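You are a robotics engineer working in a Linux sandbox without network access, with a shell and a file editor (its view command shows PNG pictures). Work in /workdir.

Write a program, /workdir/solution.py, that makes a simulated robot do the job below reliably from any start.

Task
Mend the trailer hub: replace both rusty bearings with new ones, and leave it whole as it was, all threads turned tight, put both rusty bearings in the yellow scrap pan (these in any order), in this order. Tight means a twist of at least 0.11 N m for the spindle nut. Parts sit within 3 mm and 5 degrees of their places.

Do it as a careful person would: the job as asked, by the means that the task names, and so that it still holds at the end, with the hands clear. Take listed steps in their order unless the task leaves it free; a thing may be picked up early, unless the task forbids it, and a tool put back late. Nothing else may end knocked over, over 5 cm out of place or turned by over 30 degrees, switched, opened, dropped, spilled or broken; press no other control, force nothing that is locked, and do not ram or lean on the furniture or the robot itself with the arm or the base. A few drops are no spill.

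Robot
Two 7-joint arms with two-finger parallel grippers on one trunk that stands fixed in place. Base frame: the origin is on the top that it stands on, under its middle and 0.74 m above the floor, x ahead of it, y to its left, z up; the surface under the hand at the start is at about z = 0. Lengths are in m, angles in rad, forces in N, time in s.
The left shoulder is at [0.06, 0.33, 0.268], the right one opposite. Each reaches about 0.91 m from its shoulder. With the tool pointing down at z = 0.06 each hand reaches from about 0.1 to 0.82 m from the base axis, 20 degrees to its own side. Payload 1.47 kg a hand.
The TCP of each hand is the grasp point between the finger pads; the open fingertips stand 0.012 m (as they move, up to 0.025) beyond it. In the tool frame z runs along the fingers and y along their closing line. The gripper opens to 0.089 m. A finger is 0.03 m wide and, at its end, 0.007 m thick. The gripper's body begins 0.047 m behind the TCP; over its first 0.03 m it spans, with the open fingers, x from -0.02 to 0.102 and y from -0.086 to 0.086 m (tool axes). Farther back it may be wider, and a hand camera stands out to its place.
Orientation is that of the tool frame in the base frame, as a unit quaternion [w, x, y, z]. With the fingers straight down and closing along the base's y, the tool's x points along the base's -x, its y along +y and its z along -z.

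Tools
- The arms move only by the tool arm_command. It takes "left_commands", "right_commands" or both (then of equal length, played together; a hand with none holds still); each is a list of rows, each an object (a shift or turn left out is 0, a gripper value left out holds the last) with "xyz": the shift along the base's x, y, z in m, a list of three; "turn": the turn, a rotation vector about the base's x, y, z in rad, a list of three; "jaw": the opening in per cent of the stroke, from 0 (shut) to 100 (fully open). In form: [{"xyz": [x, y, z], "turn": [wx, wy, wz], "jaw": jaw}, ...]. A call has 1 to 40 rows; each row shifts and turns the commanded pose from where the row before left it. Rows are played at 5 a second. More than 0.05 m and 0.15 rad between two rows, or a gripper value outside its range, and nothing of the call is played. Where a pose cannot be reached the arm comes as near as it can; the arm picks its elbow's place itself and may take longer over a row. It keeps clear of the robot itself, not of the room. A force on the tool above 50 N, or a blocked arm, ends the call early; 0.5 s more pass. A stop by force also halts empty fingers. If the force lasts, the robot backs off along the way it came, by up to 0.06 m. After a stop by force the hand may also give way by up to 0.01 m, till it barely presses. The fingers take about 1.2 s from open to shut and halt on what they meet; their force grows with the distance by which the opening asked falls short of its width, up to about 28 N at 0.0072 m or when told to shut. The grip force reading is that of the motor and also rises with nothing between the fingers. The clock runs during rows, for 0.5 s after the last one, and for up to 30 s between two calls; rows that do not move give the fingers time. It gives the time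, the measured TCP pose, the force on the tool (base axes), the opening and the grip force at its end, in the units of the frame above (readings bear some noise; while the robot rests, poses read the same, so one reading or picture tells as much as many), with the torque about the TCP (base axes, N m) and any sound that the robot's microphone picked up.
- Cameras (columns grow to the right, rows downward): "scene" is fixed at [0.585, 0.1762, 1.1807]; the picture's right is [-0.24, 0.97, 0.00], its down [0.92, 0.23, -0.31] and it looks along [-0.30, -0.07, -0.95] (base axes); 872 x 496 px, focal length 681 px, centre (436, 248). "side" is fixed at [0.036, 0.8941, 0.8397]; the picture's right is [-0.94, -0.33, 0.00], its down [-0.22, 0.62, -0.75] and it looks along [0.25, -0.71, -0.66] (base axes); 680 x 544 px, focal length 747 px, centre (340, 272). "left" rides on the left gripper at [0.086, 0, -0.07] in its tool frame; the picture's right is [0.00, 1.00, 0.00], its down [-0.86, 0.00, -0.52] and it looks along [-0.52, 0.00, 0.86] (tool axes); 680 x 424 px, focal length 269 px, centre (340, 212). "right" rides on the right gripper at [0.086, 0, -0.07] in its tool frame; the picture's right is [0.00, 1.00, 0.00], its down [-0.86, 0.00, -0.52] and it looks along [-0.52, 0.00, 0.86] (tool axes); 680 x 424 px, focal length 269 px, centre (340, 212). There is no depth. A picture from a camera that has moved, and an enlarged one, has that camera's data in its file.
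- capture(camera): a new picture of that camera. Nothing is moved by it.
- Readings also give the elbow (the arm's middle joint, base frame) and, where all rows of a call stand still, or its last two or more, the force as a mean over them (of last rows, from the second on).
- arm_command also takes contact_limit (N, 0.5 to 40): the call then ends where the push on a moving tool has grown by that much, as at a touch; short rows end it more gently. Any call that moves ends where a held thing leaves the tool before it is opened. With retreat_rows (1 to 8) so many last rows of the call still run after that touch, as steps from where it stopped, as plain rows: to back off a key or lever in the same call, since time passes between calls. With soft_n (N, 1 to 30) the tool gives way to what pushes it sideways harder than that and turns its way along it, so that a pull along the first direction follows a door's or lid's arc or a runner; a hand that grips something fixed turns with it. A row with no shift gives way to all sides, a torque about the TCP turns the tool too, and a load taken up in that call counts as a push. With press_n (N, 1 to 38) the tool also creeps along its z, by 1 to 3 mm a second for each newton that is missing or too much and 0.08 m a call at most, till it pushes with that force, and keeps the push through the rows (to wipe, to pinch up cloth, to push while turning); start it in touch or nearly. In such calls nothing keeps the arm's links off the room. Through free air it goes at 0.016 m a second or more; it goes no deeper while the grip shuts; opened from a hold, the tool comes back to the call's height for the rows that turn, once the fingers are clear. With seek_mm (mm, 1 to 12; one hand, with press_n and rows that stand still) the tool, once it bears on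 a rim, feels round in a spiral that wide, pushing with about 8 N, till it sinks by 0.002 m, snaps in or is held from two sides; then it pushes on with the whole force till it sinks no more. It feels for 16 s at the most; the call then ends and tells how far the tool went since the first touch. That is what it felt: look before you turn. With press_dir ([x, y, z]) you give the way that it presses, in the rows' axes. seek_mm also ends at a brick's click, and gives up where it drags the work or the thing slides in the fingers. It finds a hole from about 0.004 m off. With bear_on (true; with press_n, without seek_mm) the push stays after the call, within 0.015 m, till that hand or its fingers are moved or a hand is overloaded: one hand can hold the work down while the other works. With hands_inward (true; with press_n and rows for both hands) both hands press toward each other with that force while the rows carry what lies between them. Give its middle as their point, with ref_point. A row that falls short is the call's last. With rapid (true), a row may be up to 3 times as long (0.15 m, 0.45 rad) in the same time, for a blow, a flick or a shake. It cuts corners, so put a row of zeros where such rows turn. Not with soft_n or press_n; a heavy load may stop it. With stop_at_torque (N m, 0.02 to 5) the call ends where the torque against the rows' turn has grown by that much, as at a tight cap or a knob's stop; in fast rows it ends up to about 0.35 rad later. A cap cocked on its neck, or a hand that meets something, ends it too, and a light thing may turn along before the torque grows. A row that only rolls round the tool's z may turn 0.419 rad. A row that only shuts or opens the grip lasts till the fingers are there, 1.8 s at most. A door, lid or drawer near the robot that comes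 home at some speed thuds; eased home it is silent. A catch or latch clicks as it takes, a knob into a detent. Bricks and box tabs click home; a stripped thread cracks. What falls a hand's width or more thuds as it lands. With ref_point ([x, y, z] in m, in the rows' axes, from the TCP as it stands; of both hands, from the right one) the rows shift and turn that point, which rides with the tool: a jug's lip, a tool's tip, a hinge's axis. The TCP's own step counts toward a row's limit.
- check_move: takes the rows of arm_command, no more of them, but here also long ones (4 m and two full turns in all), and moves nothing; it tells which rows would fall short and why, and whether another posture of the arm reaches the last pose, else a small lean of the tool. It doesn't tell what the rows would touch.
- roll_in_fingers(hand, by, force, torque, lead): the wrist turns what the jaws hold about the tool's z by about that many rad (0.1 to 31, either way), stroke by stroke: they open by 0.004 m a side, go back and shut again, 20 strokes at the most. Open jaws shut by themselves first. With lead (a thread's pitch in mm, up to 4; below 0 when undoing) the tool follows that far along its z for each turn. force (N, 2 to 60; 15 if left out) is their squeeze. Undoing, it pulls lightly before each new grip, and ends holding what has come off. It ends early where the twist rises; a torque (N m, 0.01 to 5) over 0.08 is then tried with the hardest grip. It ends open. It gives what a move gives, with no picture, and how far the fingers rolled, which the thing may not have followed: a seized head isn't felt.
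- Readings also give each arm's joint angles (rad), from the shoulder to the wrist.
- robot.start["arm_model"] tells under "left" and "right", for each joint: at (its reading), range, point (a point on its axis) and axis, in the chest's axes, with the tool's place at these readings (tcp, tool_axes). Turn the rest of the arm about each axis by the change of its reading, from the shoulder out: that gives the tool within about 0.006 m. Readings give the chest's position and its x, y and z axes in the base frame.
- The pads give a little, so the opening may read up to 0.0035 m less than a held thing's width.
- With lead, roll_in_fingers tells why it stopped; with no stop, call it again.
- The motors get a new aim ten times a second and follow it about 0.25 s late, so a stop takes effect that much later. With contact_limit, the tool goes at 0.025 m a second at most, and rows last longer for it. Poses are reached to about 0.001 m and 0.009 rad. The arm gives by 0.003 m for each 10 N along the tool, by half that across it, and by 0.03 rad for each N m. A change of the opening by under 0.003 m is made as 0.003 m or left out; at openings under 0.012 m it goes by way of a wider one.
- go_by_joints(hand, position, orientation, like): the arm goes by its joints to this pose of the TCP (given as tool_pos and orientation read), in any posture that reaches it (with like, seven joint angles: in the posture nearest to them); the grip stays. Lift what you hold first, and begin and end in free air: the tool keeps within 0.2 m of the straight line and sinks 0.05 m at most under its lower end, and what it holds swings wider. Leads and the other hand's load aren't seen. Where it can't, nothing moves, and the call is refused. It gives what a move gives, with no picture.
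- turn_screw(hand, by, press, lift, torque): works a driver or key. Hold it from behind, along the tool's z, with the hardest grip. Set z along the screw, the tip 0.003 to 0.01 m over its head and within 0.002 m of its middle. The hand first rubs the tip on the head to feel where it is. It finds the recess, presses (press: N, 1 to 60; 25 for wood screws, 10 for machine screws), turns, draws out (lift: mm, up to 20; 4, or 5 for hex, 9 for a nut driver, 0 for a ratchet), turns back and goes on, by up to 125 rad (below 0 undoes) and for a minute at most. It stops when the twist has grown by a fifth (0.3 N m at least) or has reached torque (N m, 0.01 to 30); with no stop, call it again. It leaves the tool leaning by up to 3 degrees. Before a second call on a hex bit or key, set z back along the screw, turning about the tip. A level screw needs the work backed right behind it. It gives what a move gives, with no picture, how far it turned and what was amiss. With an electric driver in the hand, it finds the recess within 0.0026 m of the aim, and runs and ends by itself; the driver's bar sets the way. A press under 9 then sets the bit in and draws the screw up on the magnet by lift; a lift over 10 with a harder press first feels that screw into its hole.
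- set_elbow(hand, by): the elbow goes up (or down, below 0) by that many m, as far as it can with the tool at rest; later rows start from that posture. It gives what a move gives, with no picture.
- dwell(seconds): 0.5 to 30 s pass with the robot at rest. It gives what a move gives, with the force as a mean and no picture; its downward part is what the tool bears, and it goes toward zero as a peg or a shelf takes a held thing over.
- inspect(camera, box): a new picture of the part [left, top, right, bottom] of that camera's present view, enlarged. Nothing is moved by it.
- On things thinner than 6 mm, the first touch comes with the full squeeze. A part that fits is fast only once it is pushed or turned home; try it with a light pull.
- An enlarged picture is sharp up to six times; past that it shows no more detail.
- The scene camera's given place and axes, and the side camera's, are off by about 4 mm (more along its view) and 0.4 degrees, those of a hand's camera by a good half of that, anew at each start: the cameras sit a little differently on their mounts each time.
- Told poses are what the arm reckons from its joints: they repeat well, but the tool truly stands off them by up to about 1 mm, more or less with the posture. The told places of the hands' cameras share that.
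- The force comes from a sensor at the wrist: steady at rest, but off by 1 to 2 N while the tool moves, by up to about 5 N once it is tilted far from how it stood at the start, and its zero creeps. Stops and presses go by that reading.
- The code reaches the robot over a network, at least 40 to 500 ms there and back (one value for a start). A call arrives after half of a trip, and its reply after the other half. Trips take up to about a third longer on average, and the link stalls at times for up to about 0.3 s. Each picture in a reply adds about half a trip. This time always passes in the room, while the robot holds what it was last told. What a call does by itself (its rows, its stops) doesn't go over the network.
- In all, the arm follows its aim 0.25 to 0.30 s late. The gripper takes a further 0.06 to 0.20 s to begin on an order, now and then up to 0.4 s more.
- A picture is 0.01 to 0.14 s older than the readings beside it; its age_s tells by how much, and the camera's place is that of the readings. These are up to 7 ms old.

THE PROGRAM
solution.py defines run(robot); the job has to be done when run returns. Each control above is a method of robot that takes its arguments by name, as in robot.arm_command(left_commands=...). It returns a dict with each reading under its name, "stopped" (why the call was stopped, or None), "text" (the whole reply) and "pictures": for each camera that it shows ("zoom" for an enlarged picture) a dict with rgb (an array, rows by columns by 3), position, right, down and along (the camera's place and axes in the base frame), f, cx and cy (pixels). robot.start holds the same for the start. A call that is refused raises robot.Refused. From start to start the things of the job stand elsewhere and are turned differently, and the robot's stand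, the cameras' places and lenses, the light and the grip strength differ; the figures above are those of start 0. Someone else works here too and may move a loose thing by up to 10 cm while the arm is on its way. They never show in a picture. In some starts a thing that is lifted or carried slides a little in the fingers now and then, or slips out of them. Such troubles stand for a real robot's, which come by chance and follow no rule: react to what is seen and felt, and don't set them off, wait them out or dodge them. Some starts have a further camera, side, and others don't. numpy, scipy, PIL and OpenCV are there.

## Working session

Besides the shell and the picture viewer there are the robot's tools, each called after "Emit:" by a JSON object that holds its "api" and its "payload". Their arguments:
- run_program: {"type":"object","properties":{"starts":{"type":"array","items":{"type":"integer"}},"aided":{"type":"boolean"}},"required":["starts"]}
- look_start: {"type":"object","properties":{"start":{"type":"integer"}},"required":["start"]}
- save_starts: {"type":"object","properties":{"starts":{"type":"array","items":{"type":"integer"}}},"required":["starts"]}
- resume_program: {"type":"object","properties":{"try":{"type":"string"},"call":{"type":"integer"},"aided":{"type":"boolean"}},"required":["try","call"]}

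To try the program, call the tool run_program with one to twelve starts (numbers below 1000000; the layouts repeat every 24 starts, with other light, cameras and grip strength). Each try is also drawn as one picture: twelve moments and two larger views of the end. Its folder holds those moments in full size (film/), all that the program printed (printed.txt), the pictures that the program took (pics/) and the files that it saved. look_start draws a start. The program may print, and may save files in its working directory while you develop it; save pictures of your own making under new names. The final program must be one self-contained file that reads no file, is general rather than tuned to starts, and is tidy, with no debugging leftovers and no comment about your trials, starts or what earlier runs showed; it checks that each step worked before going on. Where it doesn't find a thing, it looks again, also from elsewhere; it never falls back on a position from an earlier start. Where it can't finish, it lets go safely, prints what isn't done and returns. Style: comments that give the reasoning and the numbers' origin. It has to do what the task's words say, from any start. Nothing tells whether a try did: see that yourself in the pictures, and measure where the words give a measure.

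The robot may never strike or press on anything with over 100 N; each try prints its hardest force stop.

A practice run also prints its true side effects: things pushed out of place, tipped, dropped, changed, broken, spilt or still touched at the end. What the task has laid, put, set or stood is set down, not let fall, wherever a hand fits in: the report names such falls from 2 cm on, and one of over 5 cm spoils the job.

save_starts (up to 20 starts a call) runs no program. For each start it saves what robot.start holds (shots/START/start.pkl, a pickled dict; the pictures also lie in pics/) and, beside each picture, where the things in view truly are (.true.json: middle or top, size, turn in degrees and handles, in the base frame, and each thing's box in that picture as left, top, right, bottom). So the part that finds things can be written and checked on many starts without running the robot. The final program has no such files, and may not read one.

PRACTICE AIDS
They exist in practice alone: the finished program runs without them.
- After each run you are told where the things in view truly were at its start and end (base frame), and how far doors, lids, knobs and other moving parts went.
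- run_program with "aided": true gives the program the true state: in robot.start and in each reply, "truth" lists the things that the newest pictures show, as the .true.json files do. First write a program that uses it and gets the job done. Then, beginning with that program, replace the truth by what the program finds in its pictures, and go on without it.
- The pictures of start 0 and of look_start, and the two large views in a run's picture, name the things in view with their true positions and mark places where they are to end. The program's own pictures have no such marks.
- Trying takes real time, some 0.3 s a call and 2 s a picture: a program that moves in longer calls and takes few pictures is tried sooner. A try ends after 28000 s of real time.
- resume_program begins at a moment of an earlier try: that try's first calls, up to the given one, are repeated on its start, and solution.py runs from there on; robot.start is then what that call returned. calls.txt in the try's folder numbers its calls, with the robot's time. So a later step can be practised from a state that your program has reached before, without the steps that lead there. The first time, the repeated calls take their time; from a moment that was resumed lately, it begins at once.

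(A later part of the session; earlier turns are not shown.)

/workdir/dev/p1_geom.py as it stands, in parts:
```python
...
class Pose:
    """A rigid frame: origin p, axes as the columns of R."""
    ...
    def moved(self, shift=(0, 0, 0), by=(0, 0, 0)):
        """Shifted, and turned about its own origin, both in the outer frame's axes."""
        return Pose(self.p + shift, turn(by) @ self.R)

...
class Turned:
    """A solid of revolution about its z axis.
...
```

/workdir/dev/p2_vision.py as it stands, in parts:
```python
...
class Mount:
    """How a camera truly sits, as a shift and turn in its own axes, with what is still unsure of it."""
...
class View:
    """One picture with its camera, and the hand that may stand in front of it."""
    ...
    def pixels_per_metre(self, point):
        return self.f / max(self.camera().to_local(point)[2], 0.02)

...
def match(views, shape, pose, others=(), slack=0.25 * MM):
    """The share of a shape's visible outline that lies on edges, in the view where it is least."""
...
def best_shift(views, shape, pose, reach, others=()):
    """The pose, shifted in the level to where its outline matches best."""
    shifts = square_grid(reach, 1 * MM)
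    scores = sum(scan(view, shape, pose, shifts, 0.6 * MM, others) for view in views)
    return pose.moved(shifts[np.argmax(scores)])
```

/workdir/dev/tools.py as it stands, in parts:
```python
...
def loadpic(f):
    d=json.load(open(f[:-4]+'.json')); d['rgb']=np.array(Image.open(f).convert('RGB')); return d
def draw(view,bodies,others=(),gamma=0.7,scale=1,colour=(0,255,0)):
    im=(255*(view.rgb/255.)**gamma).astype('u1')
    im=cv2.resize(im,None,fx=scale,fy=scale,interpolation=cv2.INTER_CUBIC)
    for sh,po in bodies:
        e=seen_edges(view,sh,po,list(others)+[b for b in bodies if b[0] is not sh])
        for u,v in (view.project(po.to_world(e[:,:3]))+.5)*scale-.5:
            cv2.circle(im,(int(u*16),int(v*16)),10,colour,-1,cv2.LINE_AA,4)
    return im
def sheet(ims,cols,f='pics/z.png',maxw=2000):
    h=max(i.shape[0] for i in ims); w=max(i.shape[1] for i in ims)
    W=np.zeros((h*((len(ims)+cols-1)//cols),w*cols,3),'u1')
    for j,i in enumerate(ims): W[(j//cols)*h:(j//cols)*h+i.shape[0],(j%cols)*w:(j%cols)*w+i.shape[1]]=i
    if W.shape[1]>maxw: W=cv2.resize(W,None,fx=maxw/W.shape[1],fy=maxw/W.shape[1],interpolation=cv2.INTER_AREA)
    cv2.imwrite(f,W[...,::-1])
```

```bash
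cd /workdir; cat dev/p2_vision.py; cat dev/tools.py; cat dev/lib0.py
```

```text
# ---------------------------------------------------------------- the hand's own shape

def tip_reach(width):
    """How far the fingertips stand beyond the TCP: they swing on 55 mm links, from 12 mm when open."""
    return np.sqrt(0.055 ** 2 - (width / 2 - 0.009) ** 2) - 0.030


def hand_boxes(width):
    """The hand as boxes (low, high) in the tool frame, measured in pictures of it; the pads come first."""
    w, t = width / 2 / MM, tip_reach(width) / MM
    knuckle = 55 + 0.72 * w
    finger = [((-15, w, t - 9), (15, w + 7, t)),
              ((-15, w, t - 42), (15, w + 13, t - 9)),
              ((-14, w + 2, t - 54), (14, w + 26, t - 42)),
              ((-14, w + 2, t - 88), (14, knuckle, t - 54))]
    boxes = [box for low, high in finger
             for box in ((low, high), ((low[0], -high[1], low[2]), (high[0], -low[1], high[2])))]
    boxes += [((-22, -50, -85), (28, 50, -47)),       # palm
              ((-38, -50, -160), (38, 50, -85)),      # motor
              ((-56, -17, -120), (-30, 17, -82)),     # plug
              ((-45, -45, -290), (45, 45, -160)),     # wrist
              ((38, -6, -126), (80, 6, -88)),         # camera bracket
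              ((74, -15, -98), (108, 15, -64))]       # camera
    return np.array(boxes) * MM


def hand_points(width):
    """Points over the hand's surface, at most 15 mm apart."""
    clouds = []
    for low, high in hand_boxes(width):
        grid = np.array(list(itertools.product(*[np.linspace(a, b, 2 + int((b - a) / 0.0149))
                                                 for a, b in zip(low, high)])))
        clouds.append(grid[box_distance(grid, low, high) > -1e-6])
    return np.vstack(clouds)


# ---------------------------------------------------------------- pictures

def lookup(image, uv):
    flat = uv.reshape(-1, 2).astype(np.float32)
    padded = np.resize(flat, (len(flat) // 1000 + 1, 1000, 2))
    values = cv2.remap(image, padded, None, cv2.INTER_LINEAR, borderMode=cv2.BORDER_CONSTANT)
    return values.reshape(-1, image.shape[2])[:len(flat)].reshape(*uv.shape[:-1], -1)


class Mount:
    """How a camera truly sits, as a shift and turn in its own axes, with what is still unsure of it."""

    def __init__(self, shift, tilt):
        self.error = np.zeros(6)
        self.covariance = np.diag([shift] * 3 + [tilt] * 3) ** 2


class View:
    """One picture with its camera, and the hand that may stand in front of it."""

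    def __init__(self, picture, mount, tool=None, width=None):
        self.rgb, self.f = picture["rgb"], picture["f"]
        self.centre = np.array([picture["cx"], picture["cy"]]) - 0.5
        axes = np.column_stack([picture["right"], picture["down"], picture["along"]])
        self.told = Pose(picture["position"], Rotation.from_matrix(axes).as_matrix())
        self.mount, self.tool, self.width = mount, tool, width
        self.size = np.array(self.rgb.shape[1::-1])
        self.fields = {}

    def camera(self, error=None):
        error = self.mount.error if error is None else error
        return self.told @ Pose(error[:3], turn(error[3:]))

    def project(self, points, error=None):
        local = self.camera(error).to_local(points)
        return self.centre + self.f * local[..., :2] / np.maximum(local[..., 2:], 1e-3)

    def on_plane(self, uv, z):
        camera = self.camera()
        rays = np.concatenate([(uv - self.centre) / self.f, np.ones_like(uv[..., :1])], -1) @ camera.R.T
        return camera.p + rays * (z - camera.p[2]) / np.minimum(rays[..., 2:], -1e-3)

    def pixels_per_metre(self, point):
        return self.f / max(self.camera().to_local(point)[2], 0.02)

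    def shows(self, points):
        """Whether points lie in the picture and not behind the hand's own fingers."""
        uv = self.project(points)
        seen = np.all((uv > 3) & (uv < self.size - 4), axis=-1)
        if self.tool is not None:
            eye = self.tool.to_local(self.camera().p)
            rays = self.tool.to_local(points) - eye + 1e-9
            for low, high in hand_boxes(self.width)[:9]:
                a, b = (low - eye) / rays, (high - eye) / rays
                enter = np.minimum(a, b).max(axis=-1)
                seen &= ~((enter < np.maximum(a, b).min(axis=-1)) & (enter > 0) & (enter < 0.97))
        return seen

    def thin_edges(self):
        """Edges one pixel wide, as their direction at twice its angle, so that light and dark sides count alike."""
        image = cv2.GaussianBlur(np.log(self.rgb.astype(np.float32) + 30), (0, 0), 1.2)
        gx, gy = cv2.Scharr(image, -1, 1, 0) / 32, cv2.Scharr(image, -1, 0, 1) / 32
        field = np.dstack([(gx * gx - gy * gy).sum(2), 2 * (gx * gy).sum(2)])
        power = np.linalg.norm(field, axis=2, keepdims=True)
        angle = np.arctan2(field[..., 1], field[..., 0]) / 2
        across = np.dstack([np.cos(angle), np.sin(angle)])
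        grid = np.dstack(np.meshgrid(*map(np.arange, self.size)))
        ridge = (power >= lookup(power, grid + across)) & (power > lookup(power, grid - across))
        # An edge counts by half where it is five times as steep as the picture's grain.
        grain = max(25 * np.percentile(power, 35), 0.008 ** 2)
        return (ridge * field / (power + grain)).astype(np.float32)

    def edge_field(self, blur):
        """The thin edges spread by so many pixels, scaled so that a clear straight edge peaks near 1."""
        blur = round(max(blur, 0.7), 1)
        if not self.fields:
            self.fields[0] = self.thin_edges()
        if blur not in self.fields:
            self.fields[blur] = cv2.GaussianBlur(self.fields[0], (0, 0), blur) * np.float32(blur * 2.5)
        return self.fields[blur]

    def normals(self, edges):
        """Unit normals in the picture of edge points given as rows of point and tangent."""
        along = unit(self.project(edges[:, :3] + 1e-4 * edges[:, 3:]) - self.project(edges[:, :3]))
        return np.c_[-along[:, 1], along[:, 0]]

    def response(self, uv, normals, blur):
        doubled = np.c_[normals[:, 0] ** 2 - normals[:, 1] ** 2, 2 * normals[:, 0] * normals[:, 1]]
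        return (lookup(self.edge_field(blur), uv) * doubled).sum(-1)


RAY_STEPS = np.cumsum(np.minimum(0.4 * 1.12 ** np.arange(60), 3.0)) * MM


def unhidden(points, eye, bodies):
    """Whether the lines from points to the eye pass all (shape, pose) bodies."""
    rays = points[:, None] + RAY_STEPS[:, None] * unit(eye - points)[:, None]
    free = np.ones(len(points), bool)
    for shape, pose in bodies:
        free[free] = shape.distance(pose.to_local(rays[free])).min(axis=1) > -0.25 * MM
    return free


def seen_edges(view, shape, pose, others=()):
    """The edge points of a shape, in its own frame, that a view should show."""
    eye = view.camera().p
    edges = shape.edges(pose.to_local(eye))
    edges = edges[view.shows(pose.to_world(edges[:, :3]))]
    return edges[unhidden(pose.to_world(edges[:, :3]), eye, [(shape, pose), *others])]


def placed(edges, pose):
    return np.hstack([pose.to_world(edges[:, :3]), edges[:, 3:] @ pose.R.T])


def match(views, shape, pose, others=(), slack=0.25 * MM):
    """The share of a shape's visible outline that lies on edges, in the view where it is least."""
    shares = []
    for view in views:
        edges = placed(seen_edges(view, shape, pose, others), pose)
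        if len(edges) > 25:
            blur = max(slack * view.pixels_per_metre(pose.p), 1.0)
            shares.append(np.clip(view.response(view.project(edges[:, :3]), view.normals(edges), blur), 0, 1).mean())
    return float(min(shares, default=0.0))


def fit(views, shape, pose, spread, others=(), windows=(1.5, 0.8, 0.4, 0.2), calibrate=False):
    """Pull a shape's outline onto the pictures' edges, in ever narrower windows (mm).

    spread: how far the pose may be off, as three shifts and three turns in the base axes.
    With calibrate, the mount of the views' camera is refined along with the pose.
    """
    mount = views[0].mount
    size = 12 if calibrate else 6
    prior = np.zeros((12, 12))
    prior[:6, :6] = np.diag(1 / np.maximum(spread, 1e-6) ** 2)
    prior[6:, 6:] = np.linalg.inv(mount.covariance)
    prior, state = prior[:size, :size], np.zeros(size)
    stiffness = prior

    def pixels(view, edges, x):
        error = mount.error + x[6:] if calibrate else None
        return view.project(pose.moved(x[:3], x[3:6]).to_world(edges[:, :3]), error)

    for window in windows:
        now = pose.moved(state[:3], state[3:6])
        tracks = []
        for view in views:
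            edges = seen_edges(view, shape, now, others)
            if len(edges):
                normals, uv = view.normals(placed(edges, now)), pixels(view, edges, state)
                slopes = np.column_stack([((pixels(view, edges, state + 1e-5 * e) - uv) * normals).sum(1) / 1e-5
                                          for e in np.eye(size)])
                tracks.append((view, edges, normals, slopes, max(window * MM * view.pixels_per_metre(now.p), 0.8)))
        for _ in range(6):
            stiffness, pull = prior.copy(), -prior @ state
            for view, edges, normals, slopes, reach in tracks:
                offsets = np.arange(-3 * reach, 3 * reach + 0.01, min(reach / 2, 1.0))[:, None]
                found = view.response(pixels(view, edges, state) + offsets[..., None] * normals, normals, 0.7)
                found = np.maximum(found, 0) ** 2 * np.exp(-0.5 * (offsets / reach) ** 2) * (offsets[1] - offsets[0])
                total = found.sum(0) + 1e-9
                # Neighbouring points share their errors, so each counts as if it were off by 3 pixels.
                weight = total / (total + 0.3) / 3.0 ** 2
                stiffness += slopes.T @ (slopes * weight[:, None])
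                pull += slopes.T @ (weight * (found * offsets).sum(0) / total)
            state += 1.4 * np.linalg.solve(stiffness, pull)
    if calibrate:
        mount.error = mount.error + state[6:]
        mount.covariance = np.linalg.inv(stiffness)[6:, 6:]
    return pose.moved(state[:3], state[3:6])


def scan(view, shape, pose, shifts, slack, others=()):
    """How well the outline of a shape matches at each of many shifts from a pose."""
    edges = placed(seen_edges(view, shape, pose, others), pose)
    if len(edges) < 25:
        return np.zeros(len(shifts))
    edges = edges[np.linspace(0, len(edges) - 1, min(len(edges), 150)).astype(int)]
    uv = view.project(edges[:, :3] + shifts[:, None])
    found = view.response(uv, view.normals(edges), slack * view.pixels_per_metre(pose.p))
    return np.clip(found, -0.5, 1).mean(axis=1)


def square_grid(reach, step):
    line = np.arange(-round(reach / step), round(reach / step) + 1) * step
    return np.array(list(itertools.product(line, line, [0.0])))


def best_shift(views, shape, pose, reach, others=()):
    """The pose, shifted in the level to where its outline matches best."""
    shifts = square_grid(reach, 1 * MM)
    scores = sum(scan(view, shape, pose, shifts, 0.6 * MM, others) for view in views)
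    return pose.moved(shifts[np.argmax(scores)])
import json,glob,sys,pickle
from PIL import Image
np.set_printoptions(precision=4, suppress=True, linewidth=170)
def loadpic(f):
    d=json.load(open(f[:-4]+'.json')); d['rgb']=np.array(Image.open(f).convert('RGB')); return d
def draw(view,bodies,others=(),gamma=0.7,scale=1,colour=(0,255,0)):
    im=(255*(view.rgb/255.)**gamma).astype('u1')
    im=cv2.resize(im,None,fx=scale,fy=scale,interpolation=cv2.INTER_CUBIC)
    for sh,po in bodies:
        e=seen_edges(view,sh,po,list(others)+[b for b in bodies if b[0] is not sh])
        for u,v in (view.project(po.to_world(e[:,:3]))+.5)*scale-.5:
            cv2.circle(im,(int(u*16),int(v*16)),10,colour,-1,cv2.LINE_AA,4)
    return im
def sheet(ims,cols,f='pics/z.png',maxw=2000):
    h=max(i.shape[0] for i in ims); w=max(i.shape[1] for i in ims)
    W=np.zeros((h*((len(ims)+cols-1)//cols),w*cols,3),'u1')
    for j,i in enumerate(ims): W[(j//cols)*h:(j//cols)*h+i.shape[0],(j%cols)*w:(j%cols)*w+i.shape[1]]=i
    if W.shape[1]>maxw: W=cv2.resize(W,None,fx=maxw/W.shape[1],fy=maxw/W.shape[1],interpolation=cv2.INTER_AREA)
    cv2.imwrite(f,W[...,::-1])
import numpy as np, cv2, pickle
from scipy.spatial.transform import Rotation as Rot
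np.set_printoptions(precision=4, suppress=True, linewidth=160)
DOWN=np.array([[-1.,0,0],[0,1,0],[0,0,-1]])
def down(yaw=0.): return Rot.from_rotvec([0,0,yaw]).as_matrix()@DOWN
def q2m(q): return Rot.from_quat([q[1],q[2],q[3],q[0]]).as_matrix()
def m2q(m):
    q=Rot.from_matrix(m).as_quat(); return [float(q[3]),float(q[0]),float(q[1]),float(q[2])]
class B:
    def __init__(s,robot):
        s.r=robot; s.st=dict(robot.start)
    def upd(s,r,h=None,tag=''):
        s.st.update(r); s.last=r
        if h:
            print(tag,'t',r.get('time'),h,np.array(s.st[h+'_tool_pos']),'F',s.st[h+'_wrist_force'],'T',s.st[h+'_torque'],'w',s.st[h+'_grip_width'],'g',s.st[h+'_grasp_force'],'stop',bool(r['stopped']),'pics',list(r.get('pictures',{})))
            extra=[l for l in r['text'].split('\n') if not l.startswith(('left_','right_','time','chest','left joints','right joints'))]
            if extra: print('    >>',extra)
        return r
    def pos(s,h): return np.array(s.st[h+'_tool_pos'])
    def rot(s,h): return q2m(s.st[h+'_orientation'])
    def rows(s,h,p=None,R=None,step=0.04,jaw=None,turn=0.14):
        d=np.zeros(3) if p is None else np.array(p)-s.pos(h)
        w=np.zeros(3) if R is None else Rot.from_matrix(R@s.rot(h).T).as_rotvec()
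        n=int(max(1,np.ceil(np.linalg.norm(d)/step),np.ceil(np.linalg.norm(w)/turn)))
        row={'xyz':(d/n).tolist(),'turn':(w/n).tolist()}
        if jaw is not None: row['jaw']=jaw
        return [dict(row) for _ in range(n)]
    def cmd(s,h,rows,tag='',**k):
        return s.upd(s.r.arm_command(**{h+'_commands':rows},**k),h,tag)
    def move(s,h,p=None,R=None,step=0.04,jaw=None,tag='move',**k):
        rows=s.rows(h,p,R,step,jaw)
        while rows:
            r=s.cmd(h,rows[:40],tag,**k); rows=rows[40:]
            if r['stopped']: break
        return r
    def by(s,h,d,**k): return s.move(h,s.pos(h)+d,**k)
    def jaw(s,h,w):
        return s.cmd(h,[{'jaw':float(np.clip(w/0.089*100,0,100))}],'jaw')
    def truth(s,only=None,r=None):
        for t in (r or s.last).get('truth',[]) if not isinstance((r or s.last).get('truth'),dict) else (r or s.last)['truth']['things']:
            if any(k in t['name'] for k in ('leaflet','board','pan','switch')): continue
            if only and not any(k in t['name'] for k in only.split()): continue
            print('      ',t['name'],t.get('centre'),t.get('size'),'yaw',t.get('yaw'),'tilt',t.get('tilt'),t.get('foot_top_z'))
    def cam(s,c):
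        r=s.r.capture(camera=c); s.last=r; return r['pictures'][c]
    def zoom(s,c,p,size):
        pic=s.cam(c); u,v,z=proj(pic,p); H,W=pic['rgb'].shape[:2]
        hh=max(size*pic['f']/z/2,H/12); hw=hh*W/H
        u=np.clip(u,hw,W-hw); v=np.clip(v,hh,H-hh)
        r=s.r.inspect(camera=c,box=[int(u-hw),int(v-hh),int(u+hw),int(v+hh)]); s.last=r
        return r['pictures']['zoom']
def proj(pic,p):
    d=np.array(p)-pic['position']; z=d@pic['along']
    return pic['cx']+pic['f']*(d@pic['right'])/z, pic['cy']+pic['f']*(d@pic['down'])/z, z

def tip(w): return 0.012+np.sqrt(0.055**2-(w/2-0.009)**2)-0.042
z=lambda v:np.array([0,0,v])
```

View /workdir/start0/pics/000_scene.png

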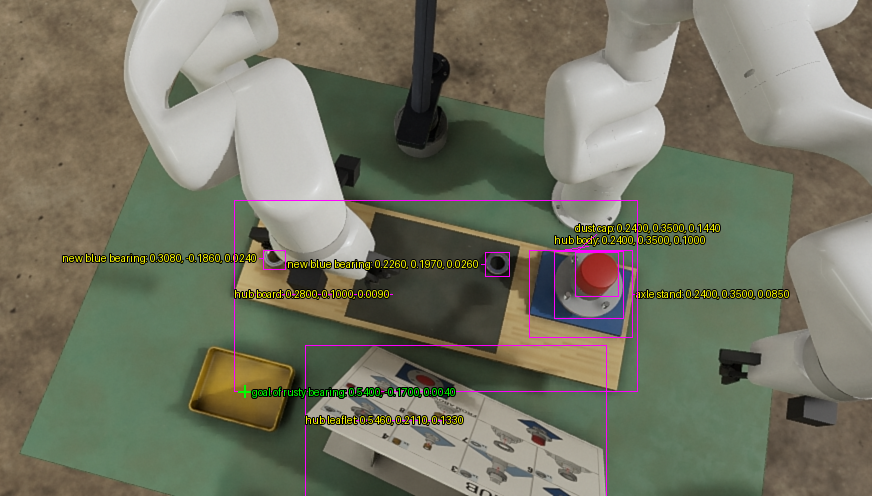

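```bash
cd /workdir; ls runs/010_start1/pics | grep png | tr '\n' ' '; echo; cat dev/mont.py; cat dev/e7.py; ls runs/003_start4/pics runs/004_start1/pics runs/005_start1/pics | grep -v json | tr '\n' ' '
```

```text
107_right.png 108_zoom.png 109_left.png 110_zoom.png 118_left.png 119_zoom.png 120_right.png 121_zoom.png 127_right.png 128_zoom.png 133_right.png 134_zoom.png 135_left.png 136_zoom.png 143_left.png 144_zoom.png 145_right.png 146_zoom.png 153_right.png 154_zoom.png 158_right.png 159_zoom.png 160_left.png 161_zoom.png 168_left.png 169_zoom.png 170_right.png 171_zoom.png 178_right.png 179_zoom.png 183_right.png 184_zoom.png 185_left.png 186_zoom.png 194_left.png 195_zoom.png 196_right.png 197_zoom.png 203_right.png 204_zoom.png 208_right.png 209_zoom.png 210_left.png 211_zoom.png 219_left.png 220_zoom.png 221_right.png 222_zoom.png 228_right.png 229_zoom.png 232_right.png 233_zoom.png 234_left.png 235_zoom.png 
import sys,glob
from PIL import Image, ImageDraw
out=sys.argv[1]; cols=int(sys.argv[2]); fs=sys.argv[3:]
ims=[Image.open(f).convert('RGB') for f in fs]
w=max(i.size[0] for i in ims); h=max(i.size[1] for i in ims)
W=Image.new('RGB',(w*cols,h*((len(ims)+cols-1)//cols)))
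for j,(i,f) in enumerate(zip(ims,fs)):
    ImageDraw.Draw(i).text((3,3),f.split('/')[-1],fill=(255,255,0))
    W.paste(i,((j%cols)*w,(j//cols)*h))
if W.size[0]>2000: W=W.resize((2000,int(W.size[1]*2000/W.size[0])))
W.save(out)
def run(robot):
    b=B(robot); H=np.array([0.24,0.25,0]); h='right'
    b.move('left',[0.28,0.56,0.2],down(-np.pi/2))
    b.move('left',[0.26,0.43,0.12],Rot.from_rotvec([-0.6,0,0]).as_matrix()@down(-np.pi/2))
    print(b.st['left_joint angles'])
    b.move(h,[0.3,0,0.25],down(0))
    b.move(h,[0.3,0,0.25],down(-np.pi/2))
    b.move(h,[0.3,0,0.25],down(-np.pi))
    print(b.st['right_joint angles'])
    R=down(-np.pi)
    def park(p,foot_below,w):
        b.move(h,[p[0],p[1],max(b.pos(h)[2],0.2)],R)
        b.move(h,[p[0],p[1],0.017+foot_below+0.008])
        b.by(h,z(-0.02),contact_limit=3)
        b.jaw(h,w)
        b.by(h,z(0.06))
        b.zoom(h,[p[0],p[1],0.03],0.08 if w<0.07 else 0.14)
        b.move(h,[p[0],p[1],0.22])
    for name,w,ztip,foot,p,up in [('washer',0.036,0.138,0.137,[0.2,0.1],0.03),('rusty',0.041,0.1285,0.119,[0.28,0.1],0.045),('hub body',0.058,0.103,0.073,[0.31,-0.0],0.095),('spacer',0.031,0.1,0.085,[0.2,0.02],0.08),('rusty',0.041,0.07,0.067,[0.32,-0.12],0.1)]:
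        b.jaw(h,w+0.015)
        b.move(h,H+z(0.2),R)
        b.zoom(h,H+z(0.125),0.08); b.truth(name+' stand')
        b.zoom('left',H+z(0.115),0.10)
        b.move(h,H+z(ztip+tip(w)),R)
        print(b.st['right_joint angles'])
        b.jaw(h,0)
        for i in range(3): b.by(h,z(0.003))
        b.by(h,z(up),step=0.01)
        b.zoom('left',H+z(0.17),0.12); b.truth(name+' stand')
        b.zoom(h,b.pos(h)+z(-0.025),0.08)
        park(p,ztip-foot+tip(w),w+0.015)
    b.move(h,H+z(0.2),R)
    b.zoom(h,H+z(0.125),0.08); b.truth()
    b.zoom('left',H+z(0.095),0.15)
runs/003_start4/pics: 000_left.png 000_right.png 000_scene.png 000_side.png 001_zoom.png 002_zoom.png 003_zoom.png 004_zoom.png 005_zoom.png 006_zoom.png 007_zoom.png 008_zoom.png 009_side.png  runs/004_start1/pics: 000_left.png 000_right.png 000_scene.png 000_side.png 005_right.png 006_zoom.png 008_left.png 009_zoom.png 014_right.png 015_zoom.png 023_right.png 024_zoom.png  runs/005_start1/pics: 025_right.png 026_zoom.png 035_left.png 036_zoom.png 037_scene.png 038_zoom.png 039_side.png 040_zoom.png 
```

```bash
cd /workdir; cat > dev/p3_parts.py <<'EOF'


# ---------------------------------------------------------------- the parts
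# Sections in mm, measured in enlarged pictures of the parts; a loose part's origin is its middle.

def ring(bore, outside, height, inner_chamfer, outer_chamfer, marks=()):
    r, R, h, a, b = bore / 2, outside / 2, height / 2, inner_chamfer, outer_chamfer
    half = [(R, h - b), (R - b, h), (r + a, h), (r, h - a)]
    return Turned([(x, -z) for x, z in half[::-1]] + half, [(x, z) for x in marks for z in (-h, h)])


BEARING = ring(25.7, 41, 18, 1.0, 1.1, marks=(15.5, 16.4))
SPACER = ring(26, 32, 34, 0.5, 0.5)
WASHER = ring(21, 36, 6, 0.4, 0.4)
NUT = Nut(30, 15, 20)
CAP = Turned([(26.2, -25), (29.35, -25), (29.35, 23), (27.35, 25), (0, 25), (0, 22), (26.2, 22)])
HUB = Hub([(20.8, -27), (29.3, -27), (29.3, -23), (56, -23), (56, -15), (29.35, -15), (29.35, 19), (26, 19),
           (26, 26), (25, 27), (21.8, 27), (20.8, 26), (20.8, 19), (17, 19), (17, -15), (20.8, -15)],
          stud=[(0, -15), (5, -15), (5, 1.7), (3.7, 3), (0, 3)], pitch_radius=42)
SPINDLE = Turned([(0, 25), (33, 25), (33, 32), (16, 32), (16, 67), (12.5, 67), (12.5, 133), (9.7, 137),
                  (9.7, 153), (7.8, 155), (0, 155)])
EOF
cat > dev/t3.py <<'EOF'
for f in ('p1_geom','p2_vision','p3_parts','tools'): exec(open(f'dev/{f}.py').read())
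import time
D='runs/010_start1/pics/'
Z={'washer':(WASHER,.140),'outer':(BEARING,.128),'hub':(HUB,.1),'spacer':(SPACER,.102),'inner':(BEARING,.076),'spindle':(SPINDLE,0)}
names=list(Z)
ims=[]
for k,(n) in enumerate([108,134,159,184,209,233]):
    v=View(loadpic(D+f'{n}_zoom.png'),Mount(.0025,.005))
    nm=names[k]; sh,z=Z[nm]
    others=[(Z[o][0],Pose([.24,.25,Z[o][1]])) for o in names[k+1:]]
    t=time.time()
    p=best_shift([v],sh,Pose([.24,.25,z]),.008)
    p=fit([v],sh,p,np.array([.005,.005,.003,1e-4,1e-4,.1]))
    d=p.p-[.24,.25,z]
    print(nm,d*1000,match([v],sh,p),time.time()-t, v.pixels_per_metre(p.p))
    ims.append(draw(v,[(sh,p)]+[(s,o.moved(d)) for s,o in others]))
sheet(ims,3)
EOF
python dev/t3.py
```

```text
washer [-1.8479 -1.7049 -0.3425] 0.5199247203181837 0.1652538776397705 5679.252571145184
outer [-2.9244 -1.7829 -2.018 ] 0.4989469536325128 0.212233304977417 5280.295796293165
hub [-2.4518 -1.4165 -1.8778] 0.4336299560412641 0.44003820419311523 4610.481455160591
spacer [-1.2305 -2.1114 -0.0044] 0.4258206486666761 0.12460637092590332 4750.394608155486
inner [-2.6311 -2.096  -2.0171] 0.4547607463610575 0.14500880241394043 4164.05509524143
spindle [-2.3422 -6.0477 -0.3954] 0.30822833214228046 0.1978309154510498 3215.8519459272156
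```

View /workdir/pics/z.png

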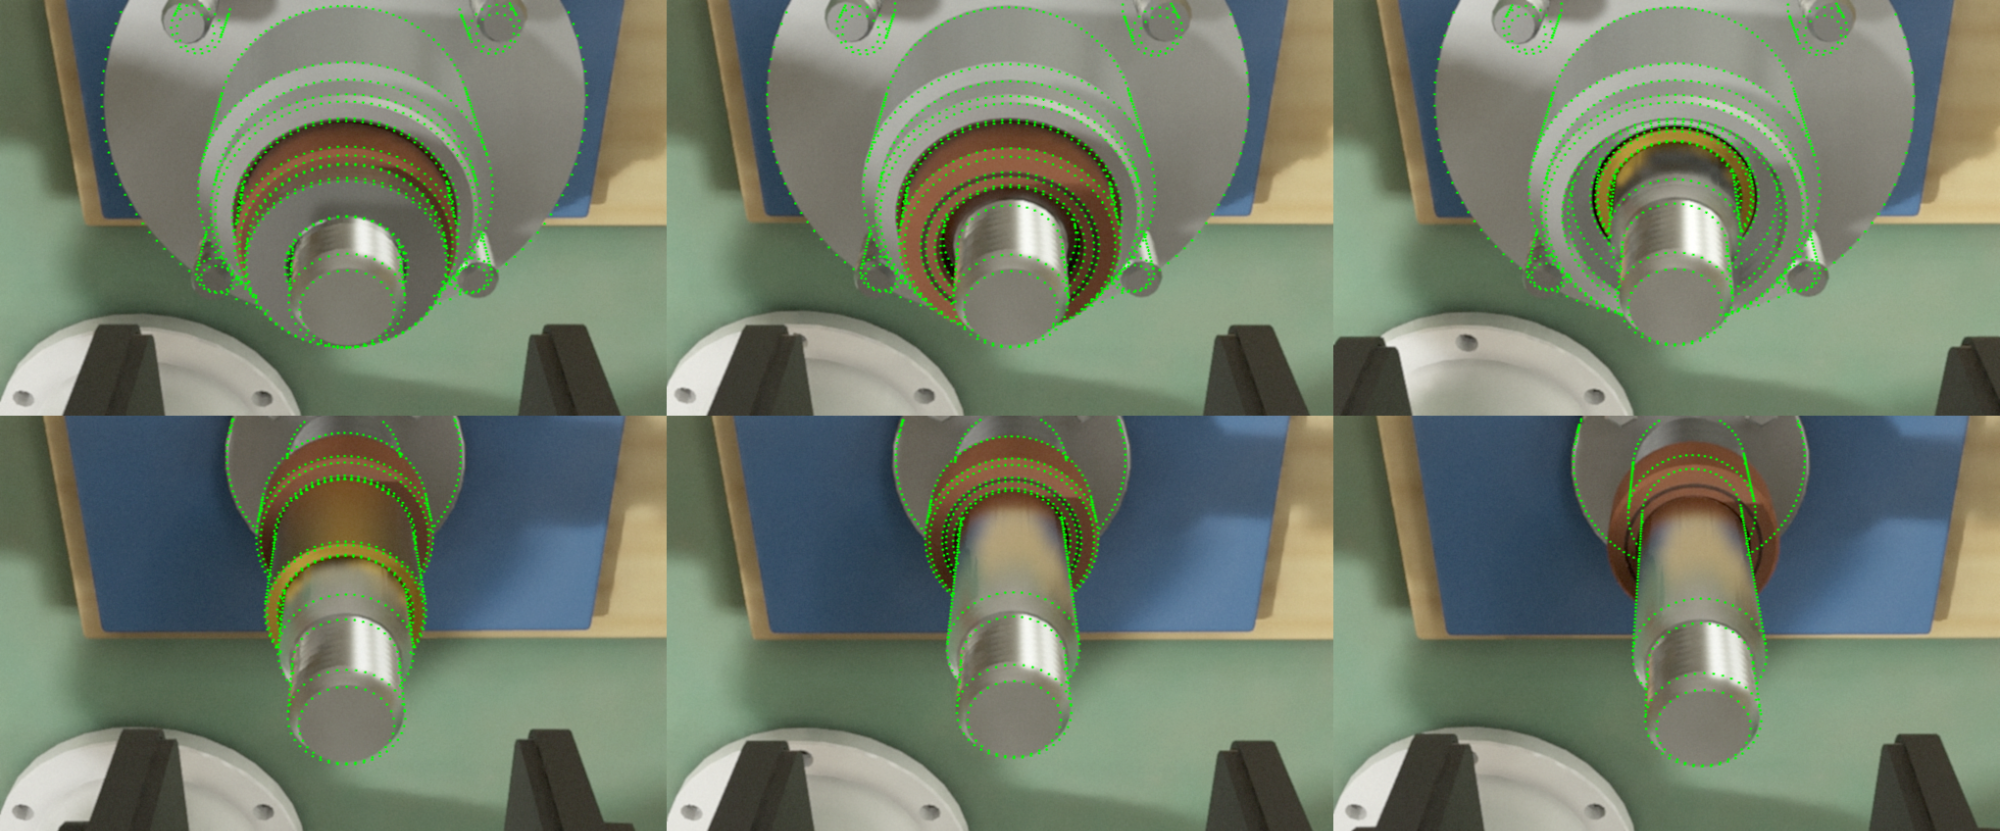

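```bash
cd /workdir; python - <<'EOF'
import pickle,json,numpy as np,glob
np.set_printoptions(precision=3,suppress=True,linewidth=170)
s=pickle.load(open('shots/0/start.pkl','rb'))
print(s.keys())
for h in ('left','right'):
    m=s['arm_model'][h]
    print(h,type(m), m.keys() if isinstance(m,dict) else '')
    print(json.dumps(m)[:1500])
print(s['text'])
print({k:v for k,v in s['pictures']['left'].items() if k!='rgb'})
for i in range(24):
    T={}
    for f in glob.glob(f'shots/{i}/pics/*.true.json'):
        d=json.load(open(f)); d=d['things'] if isinstance(d,dict) else d
        for t in d: T[(t['name'],tuple(t.get('centre') or t.get('middle') or ()))]=t
    L=[t for t in T.values() if 'leaflet' in t['name']][0]; P=[t for t in T.values() if 'pan' in t['name']][0]
    H=[t for t in T.values() if 'cap' in t['name']][0]
    c=np.array(L['centre'][:2]); a=np.radians(L['yaw']); R=np.array([[np.cos(a),-np.sin(a)],[np.sin(a),np.cos(a)]])
    q=np.abs((np.array(P['centre'][:2])-c)@R)-np.array(L['size'][:2])/2
    print(i,H['centre'],H['yaw'],L['centre'],L['yaw'],P['centre'],P['yaw'],'gap pan centre-leaflet',np.linalg.norm(np.maximum(q,0)).round(3),[ (t['centre'],t.get('tilt')) for t in T.values() if 'new' in t['name']], sorted(set(t['name'] for t in T.values())-{'hub leaflet','dust cap','hub body','axle stand','hub board','new blue bearing','yellow scrap pan'}))
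EOF
```

```text
dict_keys(['stopped', 'text', 'time', 'left_tool_pos', 'left_orientation', 'left_wrist_force', 'left_torque', 'left_grip_width', 'left_grasp_force', 'left_joint angles', 'left_elbow', 'right_tool_pos', 'right_orientation', 'right_wrist_force', 'right_torque', 'right_grip_width', 'right_grasp_force', 'right_joint angles', 'right_elbow', 'chest position', 'chest axes', 'pictures', 'arm_model'])
left <class 'dict'> dict_keys(['at', 'range', 'point', 'axis', 'slides', 'tcp', 'tool_axes'])
{"at": [-0.59481, -0.29182, 0.03526, 1.95128, 0.0103, 1.48213, 2.57977], "range": [[-3.05433, 3.05433], [-2.02458, 2.05949], [-3.05433, 3.05433], [-0.05236, 3.15905], [-3.05433, 3.05433], [-1.65806, 3.10669], [-3.05433, 3.05433]], "point": [[0.06, 0.33, 0.0], [0.06, 0.33, 0.0], [-0.0098, 0.2828, 0.2807], [0.0329, 0.3094, 0.2957], [0.3278, 0.4941, 0.3425], [0.3278, 0.4941, 0.3425], [0.3921, 0.5346, 0.2455]], "axis": [[0.0, 0.0, -1.0], [-0.5603, 0.8283, 0.0], [0.2382, 0.1612, -0.9577], [-0.532, 0.8467, 0.0101], [-0.8429, -0.5306, 0.0888], [-0.5328, 0.8463, -0.0001], [0.0002, 0.0003, 1.0]], "slides": [false, false, false, false, false, false, false], "tcp": [0.3921, 0.5346, 0.0957], "tool_axes": [[-1.0, 0.0, 0.0002], [0.0, 1.0, -0.0003], [-0.0002, -0.0003, -1.0]]}
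right <class 'dict'> dict_keys(['at', 'range', 'point', 'axis', 'slides', 'tcp', 'tool_axes'])
{"at": [0.71855, -0.0007, 0.06842, 1.5591, -0.0014, 1.58528, -2.34572], "range": [[-3.05433, 3.05433], [-2.02458, 2.05949], [-3.05433, 3.05433], [-0.05236, 3.15905], [-3.05433, 3.05433], [-1.65806, 3.10669], [-3.05433, 3.05433]], "point": [[0.06, -0.33, 0.0], [0.06, -0.33, 0.0], [0.0599, -0.3301, 0.293], [0.0969, -0.2929, 0.2931], [0.3381, -0.0511, 0.3748], [0.3381, -0.0511, 0.3748], [0.3917, 0.0025, 0.2776]], "axis": [[0.0, 0.0, 1.0], [-0.6582, 0.7528, 0.0], [-0.0005, -0.0004, 1.0], [-0.7082, 0.706, 0.0], [0.706, 0.7081, 0.0123], [-0.7082, 0.7061, -0.0014], [-0.0006, -0.0025, -1.0]], "slides": [false, false, false, false, false, false, false], "tcp": [0.3916, 0.0021, 0.1278], "tool_axes": [[-1.0, 0.009, 0.0006], [0.009, 1.0, -0.0025], [-0.0006, -0.0025, -1.0]]}
time: 0.0
left_tool_pos: [0.3921, 0.5347, 0.3637]
left_orientation: [0.0, 0.0, 1.0, 0.0]
left_wrist_force: [0.1, 0.0, 0.0]
left_torque: [0.01, 0.02, 0.0]
left_grip_width: 0.0888
left_grasp_force: 0.1
left_joint angles: [-0.595, -0.291, 0.035, 1.951, 0.01, 1.482, 2.58]
left_elbow: [0.0329, 0.309, 0.5638]
right_tool_pos: [0.3917, 0.0022, 0.3957]
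right_orientation: [0.0, 0.004, 1.0, -0.001]
right_wrist_force: [-0.1, 0.1, 0.0]
right_torque: [-0.01, -0.01, 0.0]
right_grip_width: 0.0888
right_grasp_force: 0.0
right_joint angles: [0.719, 0.0, 0.068, 1.559, -0.002, 1.585, -2.346]
right_elbow: [0.0971, -0.2929, 0.5612]
chest position: [-0.0001, -0.0, 0.268]
chest axes: [[1.0, 0.0, 0.0], [0.0, 1.0, 0.0], [0.0, 0.0, 1.0]]
{'position': array([0.306, 0.533, 0.433]), 'right': array([-0.,  1.,  0.]), 'down': array([ 0.856, -0.   ,  0.517]), 'along': array([ 0.517,  0.   , -0.856]), 'f': 269.4, 'cx': 340.0, 'cy': 212.0, 'age_s': 0.05}Traceback (most recent call last):
  File "<stdin>", line 19, in <module>
KeyError: 'centre'
```

```bash
cd /workdir; cat dev/e6.py | head -60; head -60 runs/009_start1/printed.txt | cut -c1-260
```

```text
def run(robot):
    b=B(robot); H=np.array([0.24,0.25,0])
    def park(p,foot_below,w):
        b.move('left',[p[0],p[1],max(b.pos('left')[2],0.2)],down(0))
        b.move('left',[p[0],p[1],foot_below+0.012])
        b.by('left',z(-0.02),contact_limit=3)
        b.jaw('left',w)
        b.by('left',z(0.06))
        b.zoom('left',[p[0],p[1],0.01],0.08 if w<0.07 else 0.14)
        b.move('left',[p[0],p[1],0.22])
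    b.by('left',z(0.03))
    park([0.2,0.52],0.027,0.045)
    for name,w,ztip,foot,p,up in [('washer',0.036,0.138,0.137,[0.27,0.55],0.03),('rusty',0.041,0.1285,0.119,[0.34,0.55],0.045),('hub body',0.058,0.103,0.073,[0.28,0.66],0.095),('spacer',0.031,0.1,0.085,[0.38,0.62],0.08),('rusty',0.041,0.07,0.067,[0.40,0.70],0.1)]:
        b.jaw('left',w+0.015)
        b.move('left',H+z(0.2),down(0))
        b.zoom('left',H+z(0.125),0.08); b.truth(name+' stand')
        b.zoom('right',H+z(0.115),0.10)
        b.move('left',H+z(ztip+tip(w)),down(0))
        b.jaw('left',0)
        for i in range(3): b.by('left',z(0.003))
        b.by('left',z(up),step=0.01)
        b.zoom('right',H+z(0.17),0.12); b.truth(name+' stand')
        park(p,ztip-foot+tip(w),w+0.015)
    b.move('left',H+z(0.2),down(0))
    b.zoom('left',H+z(0.125),0.08); b.truth()
    b.zoom('right',H+z(0.095),0.15)
move t 279.4 left [0.2411 0.2498 0.2135] F [0.1, -0.3, -0.6] T [0.05, 0.01, -0.01] w 0.03 g 28.0 stop False pics []
move t 281.7 left [0.1991 0.5199 0.2126] F [0.1, -0.2, -0.5] T [0.03, 0.02, 0.0] w 0.03 g 27.8 stop False pics []
move t 283.6 left [0.2    0.5193 0.0399] F [-0.1, -0.2, -0.3] T [0.02, -0.01, 0.0] w 0.03 g 28.4 stop False pics []
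move t 285.1 left [0.2005 0.5199 0.0263] F [-0.2, -0.4, 0.7] T [0.02, 0.0, -0.01] w 0.03 g 28.4 stop True pics []
    >> ["stopped in row 1 (left hand): the force on the tool changed by as much as was asked; the commanded pose now lies on the row's line, as far along as the tool got"]
jaw t 286.5 left [0.2005 0.5199 0.0262] F [0.1, -0.2, 0.0] T [0.03, 0.01, -0.01] w 0.0452 g 0.1 stop False pics []
move t 287.6 left [0.2    0.5202 0.0869] F [0.1, -0.2, -0.1] T [0.03, 0.03, 0.0] w 0.0452 g 0.1 stop False pics []
move t 289.6 left [0.2001 0.5191 0.2191] F [-0.3, -0.4, -0.3] T [0.06, -0.03, 0.0] w 0.0452 g 0.1 stop False pics []
jaw t 290.7 left [0.2003 0.5192 0.2192] F [-0.1, -0.4, -0.2] T [0.05, -0.01, 0.0] w 0.0511 g 0.2 stop False pics []
move t 292.4 left [0.223  0.365  0.2087] F [0.0, 0.1, -0.2] T [0.0, 0.02, 0.0] w 0.0511 g 0.1 stop False pics []
    >> ["left hand out of reach, approached as far as the arm can: row 5 (row 5: the arm would meet the robot's body; short by 0.038 m and 0.0 rad)"]
       thrust washer [0.239, 0.25, 0.14] [0.036, 0.036, 0.006] yaw -90.0 tilt 0 [0.137, 0.143]
       axle stand [0.24, 0.25, 0.085] [0.16, 0.12, 0.14] yaw -90.0 tilt 0 [0.015, 0.155]
move t 294.4 left [0.2231 0.365  0.2088] F [0.1, 0.1, -0.4] T [0.01, 0.04, -0.01] w 0.0511 g 0.0 stop False pics []
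    >> ["left hand out of reach, approached as far as the arm can: row 1 (row 1: the arm would meet the robot's body; short by 0.031 m and 0.0 rad)"]
jaw t 296.1 left [0.2231 0.365  0.2087] F [0.1, 0.0, -0.2] T [0.02, 0.02, 0.0] w 0.0 g 20.8 stop False pics []
move t 297.0 left [0.223  0.3647 0.2121] F [0.1, -0.2, 0.0] T [0.03, 0.01, 0.0] w 0.0 g 21.4 stop False pics []
move t 297.9 left [0.2234 0.3649 0.2153] F [0.1, -0.2, 0.1] T [0.02, 0.01, 0.0] w 0.0 g 21.3 stop False pics []
move t 298.8 left [0.2233 0.3646 0.2174] F [0.0, 0.0, -0.1] T [0.0, 0.01, 0.0] w 0.0 g 21.8 stop False pics []
move t 300.1 left [0.2231 0.3648 0.2477] F [0.2, -0.3, 0.0] T [0.05, 0.04, -0.01] w 0.0 g 21.3 stop False pics []
       thrust washer [0.239, 0.25, 0.14] [0.036, 0.036, 0.006] yaw -90.0 tilt 0 [0.137, 0.143]
       axle stand [0.24, 0.25, 0.085] [0.16, 0.12, 0.14] yaw -90.0 tilt 0 [0.015, 0.155]
move t 302.5 left [0.2704 0.5502 0.2472] F [-0.1, 0.2, 0.2] T [-0.01, -0.03, 0.01] w 0.0 g 21.4 stop False pics []
move t 304.4 left [0.2701 0.5492 0.0373] F [0.4, -0.4, -0.2] T [0.07, 0.08, 0.01] w 0.0 g 21.5 stop False pics []
move t 306.0 left [0.2703 0.5495 0.0247] F [-0.4, -0.4, 1.8] T [0.06, -0.03, 0.0] w 0.0 g 21.2 stop True pics []
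    >> ["stopped in row 1 (left hand): the force on the tool changed by as much as was asked; the commanded pose now lies on the row's line, as far along as the tool got"]
jaw t 307.8 left [0.2694 0.5494 0.0244] F [-0.2, -0.2, 0.0] T [0.04, -0.02, 0.01] w 0.0503 g 0.1 stop False pics []
move t 308.9 left [0.2694 0.5493 0.0847] F [-0.5, 0.0, 0.1] T [0.0, -0.05, 0.0] w 0.0503 g 0.0 stop False pics []
move t 310.9 left [0.27   0.5499 0.2199] F [0.1, -0.3, -0.2] T [0.04, 0.03, 0.0] w 0.0503 g 0.0 stop False pics []
jaw t 312.1 left [0.2701 0.5499 0.2198] F [0.3, -0.1, 0.0] T [0.02, 0.06, 0.0] w 0.0557 g 0.1 stop False pics []
move t 314.9 left [0.2398 0.2508 0.1996] F [-0.1, -0.1, -0.2] T [0.02, -0.01, 0.0] w 0.0557 g 0.2 stop False pics []
       rusty bearing [0.239, 0.25, 0.076] [0.041, 0.041, 0.018] yaw -90.0 tilt 0 [0.067, 0.085]
       rusty bearing [0.239, 0.25, 0.128] [0.041, 0.041, 0.018] yaw -90.0 tilt 0 [0.119, 0.137]
       axle stand [0.24, 0.25, 0.085] [0.16, 0.12, 0.14] yaw -90.0 tilt 0 [0.015, 0.155]
move t 316.8 left [0.2401 0.2508 0.1998] F [-0.2, 0.1, -0.1] T [0.0, -0.01, 0.0] w 0.0557 g 0.0 stop False pics []
    >> ["left hand out of reach, approached as far as the arm can: row 1 (row 1: the arm would meet the robot's body; short by 0.024 m and 0.0 rad)"]
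jaw t 318.6 left [0.2401 0.2504 0.1998] F [0.0, -0.1, 0.2] T [0.02, 0.02, 0.0] w 0.0 g 22.4 stop False pics []
move t 319.5 left [0.2401 0.2505 0.2027] F [0.2, -0.1, 0.0] T [0.02, 0.03, 0.0] w 0.0 g 22.9 stop False pics []
move t 320.4 left [0.2402 0.2506 0.2059] F [0.2, -0.1, -0.4] T [0.03, 0.04, 0.01] w 0.0 g 22.8 stop False pics []
move t 321.3 left [0.2402 0.2506 0.2087] F [0.1, -0.5, 0.0] T [0.09, 0.03, 0.0] w 0.0 g 23.3 stop False pics []
move t 323.0 left [0.2397 0.2506 0.2542] F [0.1, -0.4, -0.1] T [0.07, 0.03, 0.0] w 0.0 g 22.5 stop False pics []
       rusty bearing [0.239, 0.25, 0.076] [0.041, 0.041, 0.018] yaw -90.0 tilt 0 [0.067, 0.085]
       rusty bearing [0.239, 0.25, 0.128] [0.041, 0.041, 0.018] yaw -90.0 tilt 0 [0.119, 0.137]
       axle stand [0.24, 0.25, 0.085] [0.16, 0.12, 0.14] yaw -90.0 tilt 0 [0.015, 0.155]
move t 326.6 left [0.3398 0.5488 0.2535] F [0.2, -0.1, 0.1] T [0.03, 0.02, -0.01] w 0.0 g 22.7 stop False pics []
move t 329.3 left [0.3403 0.5512 0.0455] F [0.1, -0.3, 0.0] T [0.06, 0.02, 0.0] w 0.0 g 22.9 stop False pics []
move t 330.9 left [0.3401 0.5511 0.0262] F [-0.3, -0.5, 0.1] T [0.07, -0.03, 0.01] w 0.0 g 22.9 stop False pics []
jaw t 332.6 left [0.3401 0.5511 0.0262] F [-0.1, -0.4, 0.2] T [0.06, 0.0, 0.01] w 0.0557 g 0.0 stop False pics []
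move t 333.7 left [0.3397 0.5509 0.0863] F [0.5, -0.1, -0.1] T [0.05, 0.08, 0.0] w 0.0557 g 0.0 stop False pics []
move t 335.8 left [0.3403 0.5504 0.2192] F [0.3, -0.2, -0.1] T [0.04, 0.05, 0.0] w 0.0557 g 0.0 stop False pics []
jaw t 337.1 left [0.3404 0.5504 0.2195] F [0.3, -0.1, 0.0] T [0.03, 0.06, 0.0] w 0.0728 g 0.2 stop False pics []
move t 340.5 left [0.2409 0.25   0.1999] F [0.3, -0.1, -0.1] T [0.03, 0.05, 0.01] w 0.0728 g 0.1 stop False pics []
       hub body [0.24, 0.25, 0.1] [0.112, 0.112, 0.054] yaw -90.0 tilt 0 [0.073, 0.127]
       axle stand [0.24, 0.25, 0.085] [0.16, 0.12, 0.14] yaw -90.0 tilt 0 [0.015, 0.155]
move t 342.6 left [0.241  0.2498 0.194 ] F [-0.1, -0.4, 0.1] T [0.06, -0.01, 0.01] w 0.0728 g 0.1 stop False pics []
    >> ["left hand out of reach, approached as far as the arm can: row 1 (row 1: the arm would meet the robot's body; short by 0.031 m and 0.0 rad)"]
jaw t 344.7 left [0.241  0.2499 0.1933] F [0.1, -0.4, 0.0] T [0.07, 0.03, 0.0] w 0.0 g 19.5 stop False pics []
move t 345.6 left [0.241  0.2501 0.1963] F [0.1, -0.6, -0.1] T [0.1, 0.03, 0.01] w 0.0 g 20.2 stop False pics []
move t 346.5 left [0.2409 0.25   0.1993] F [0.2, -0.2, -0.1] T [0.04, 0.05, 0.0] w 0.0 g 19.7 stop False pics []
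move t 348.3 left [0.2401 0.2499 0.2023] F [0.1, -0.2, 0.0] T [0.05, 0.03, 0.0] w 0.0 g 20.3 stop False pics []
```

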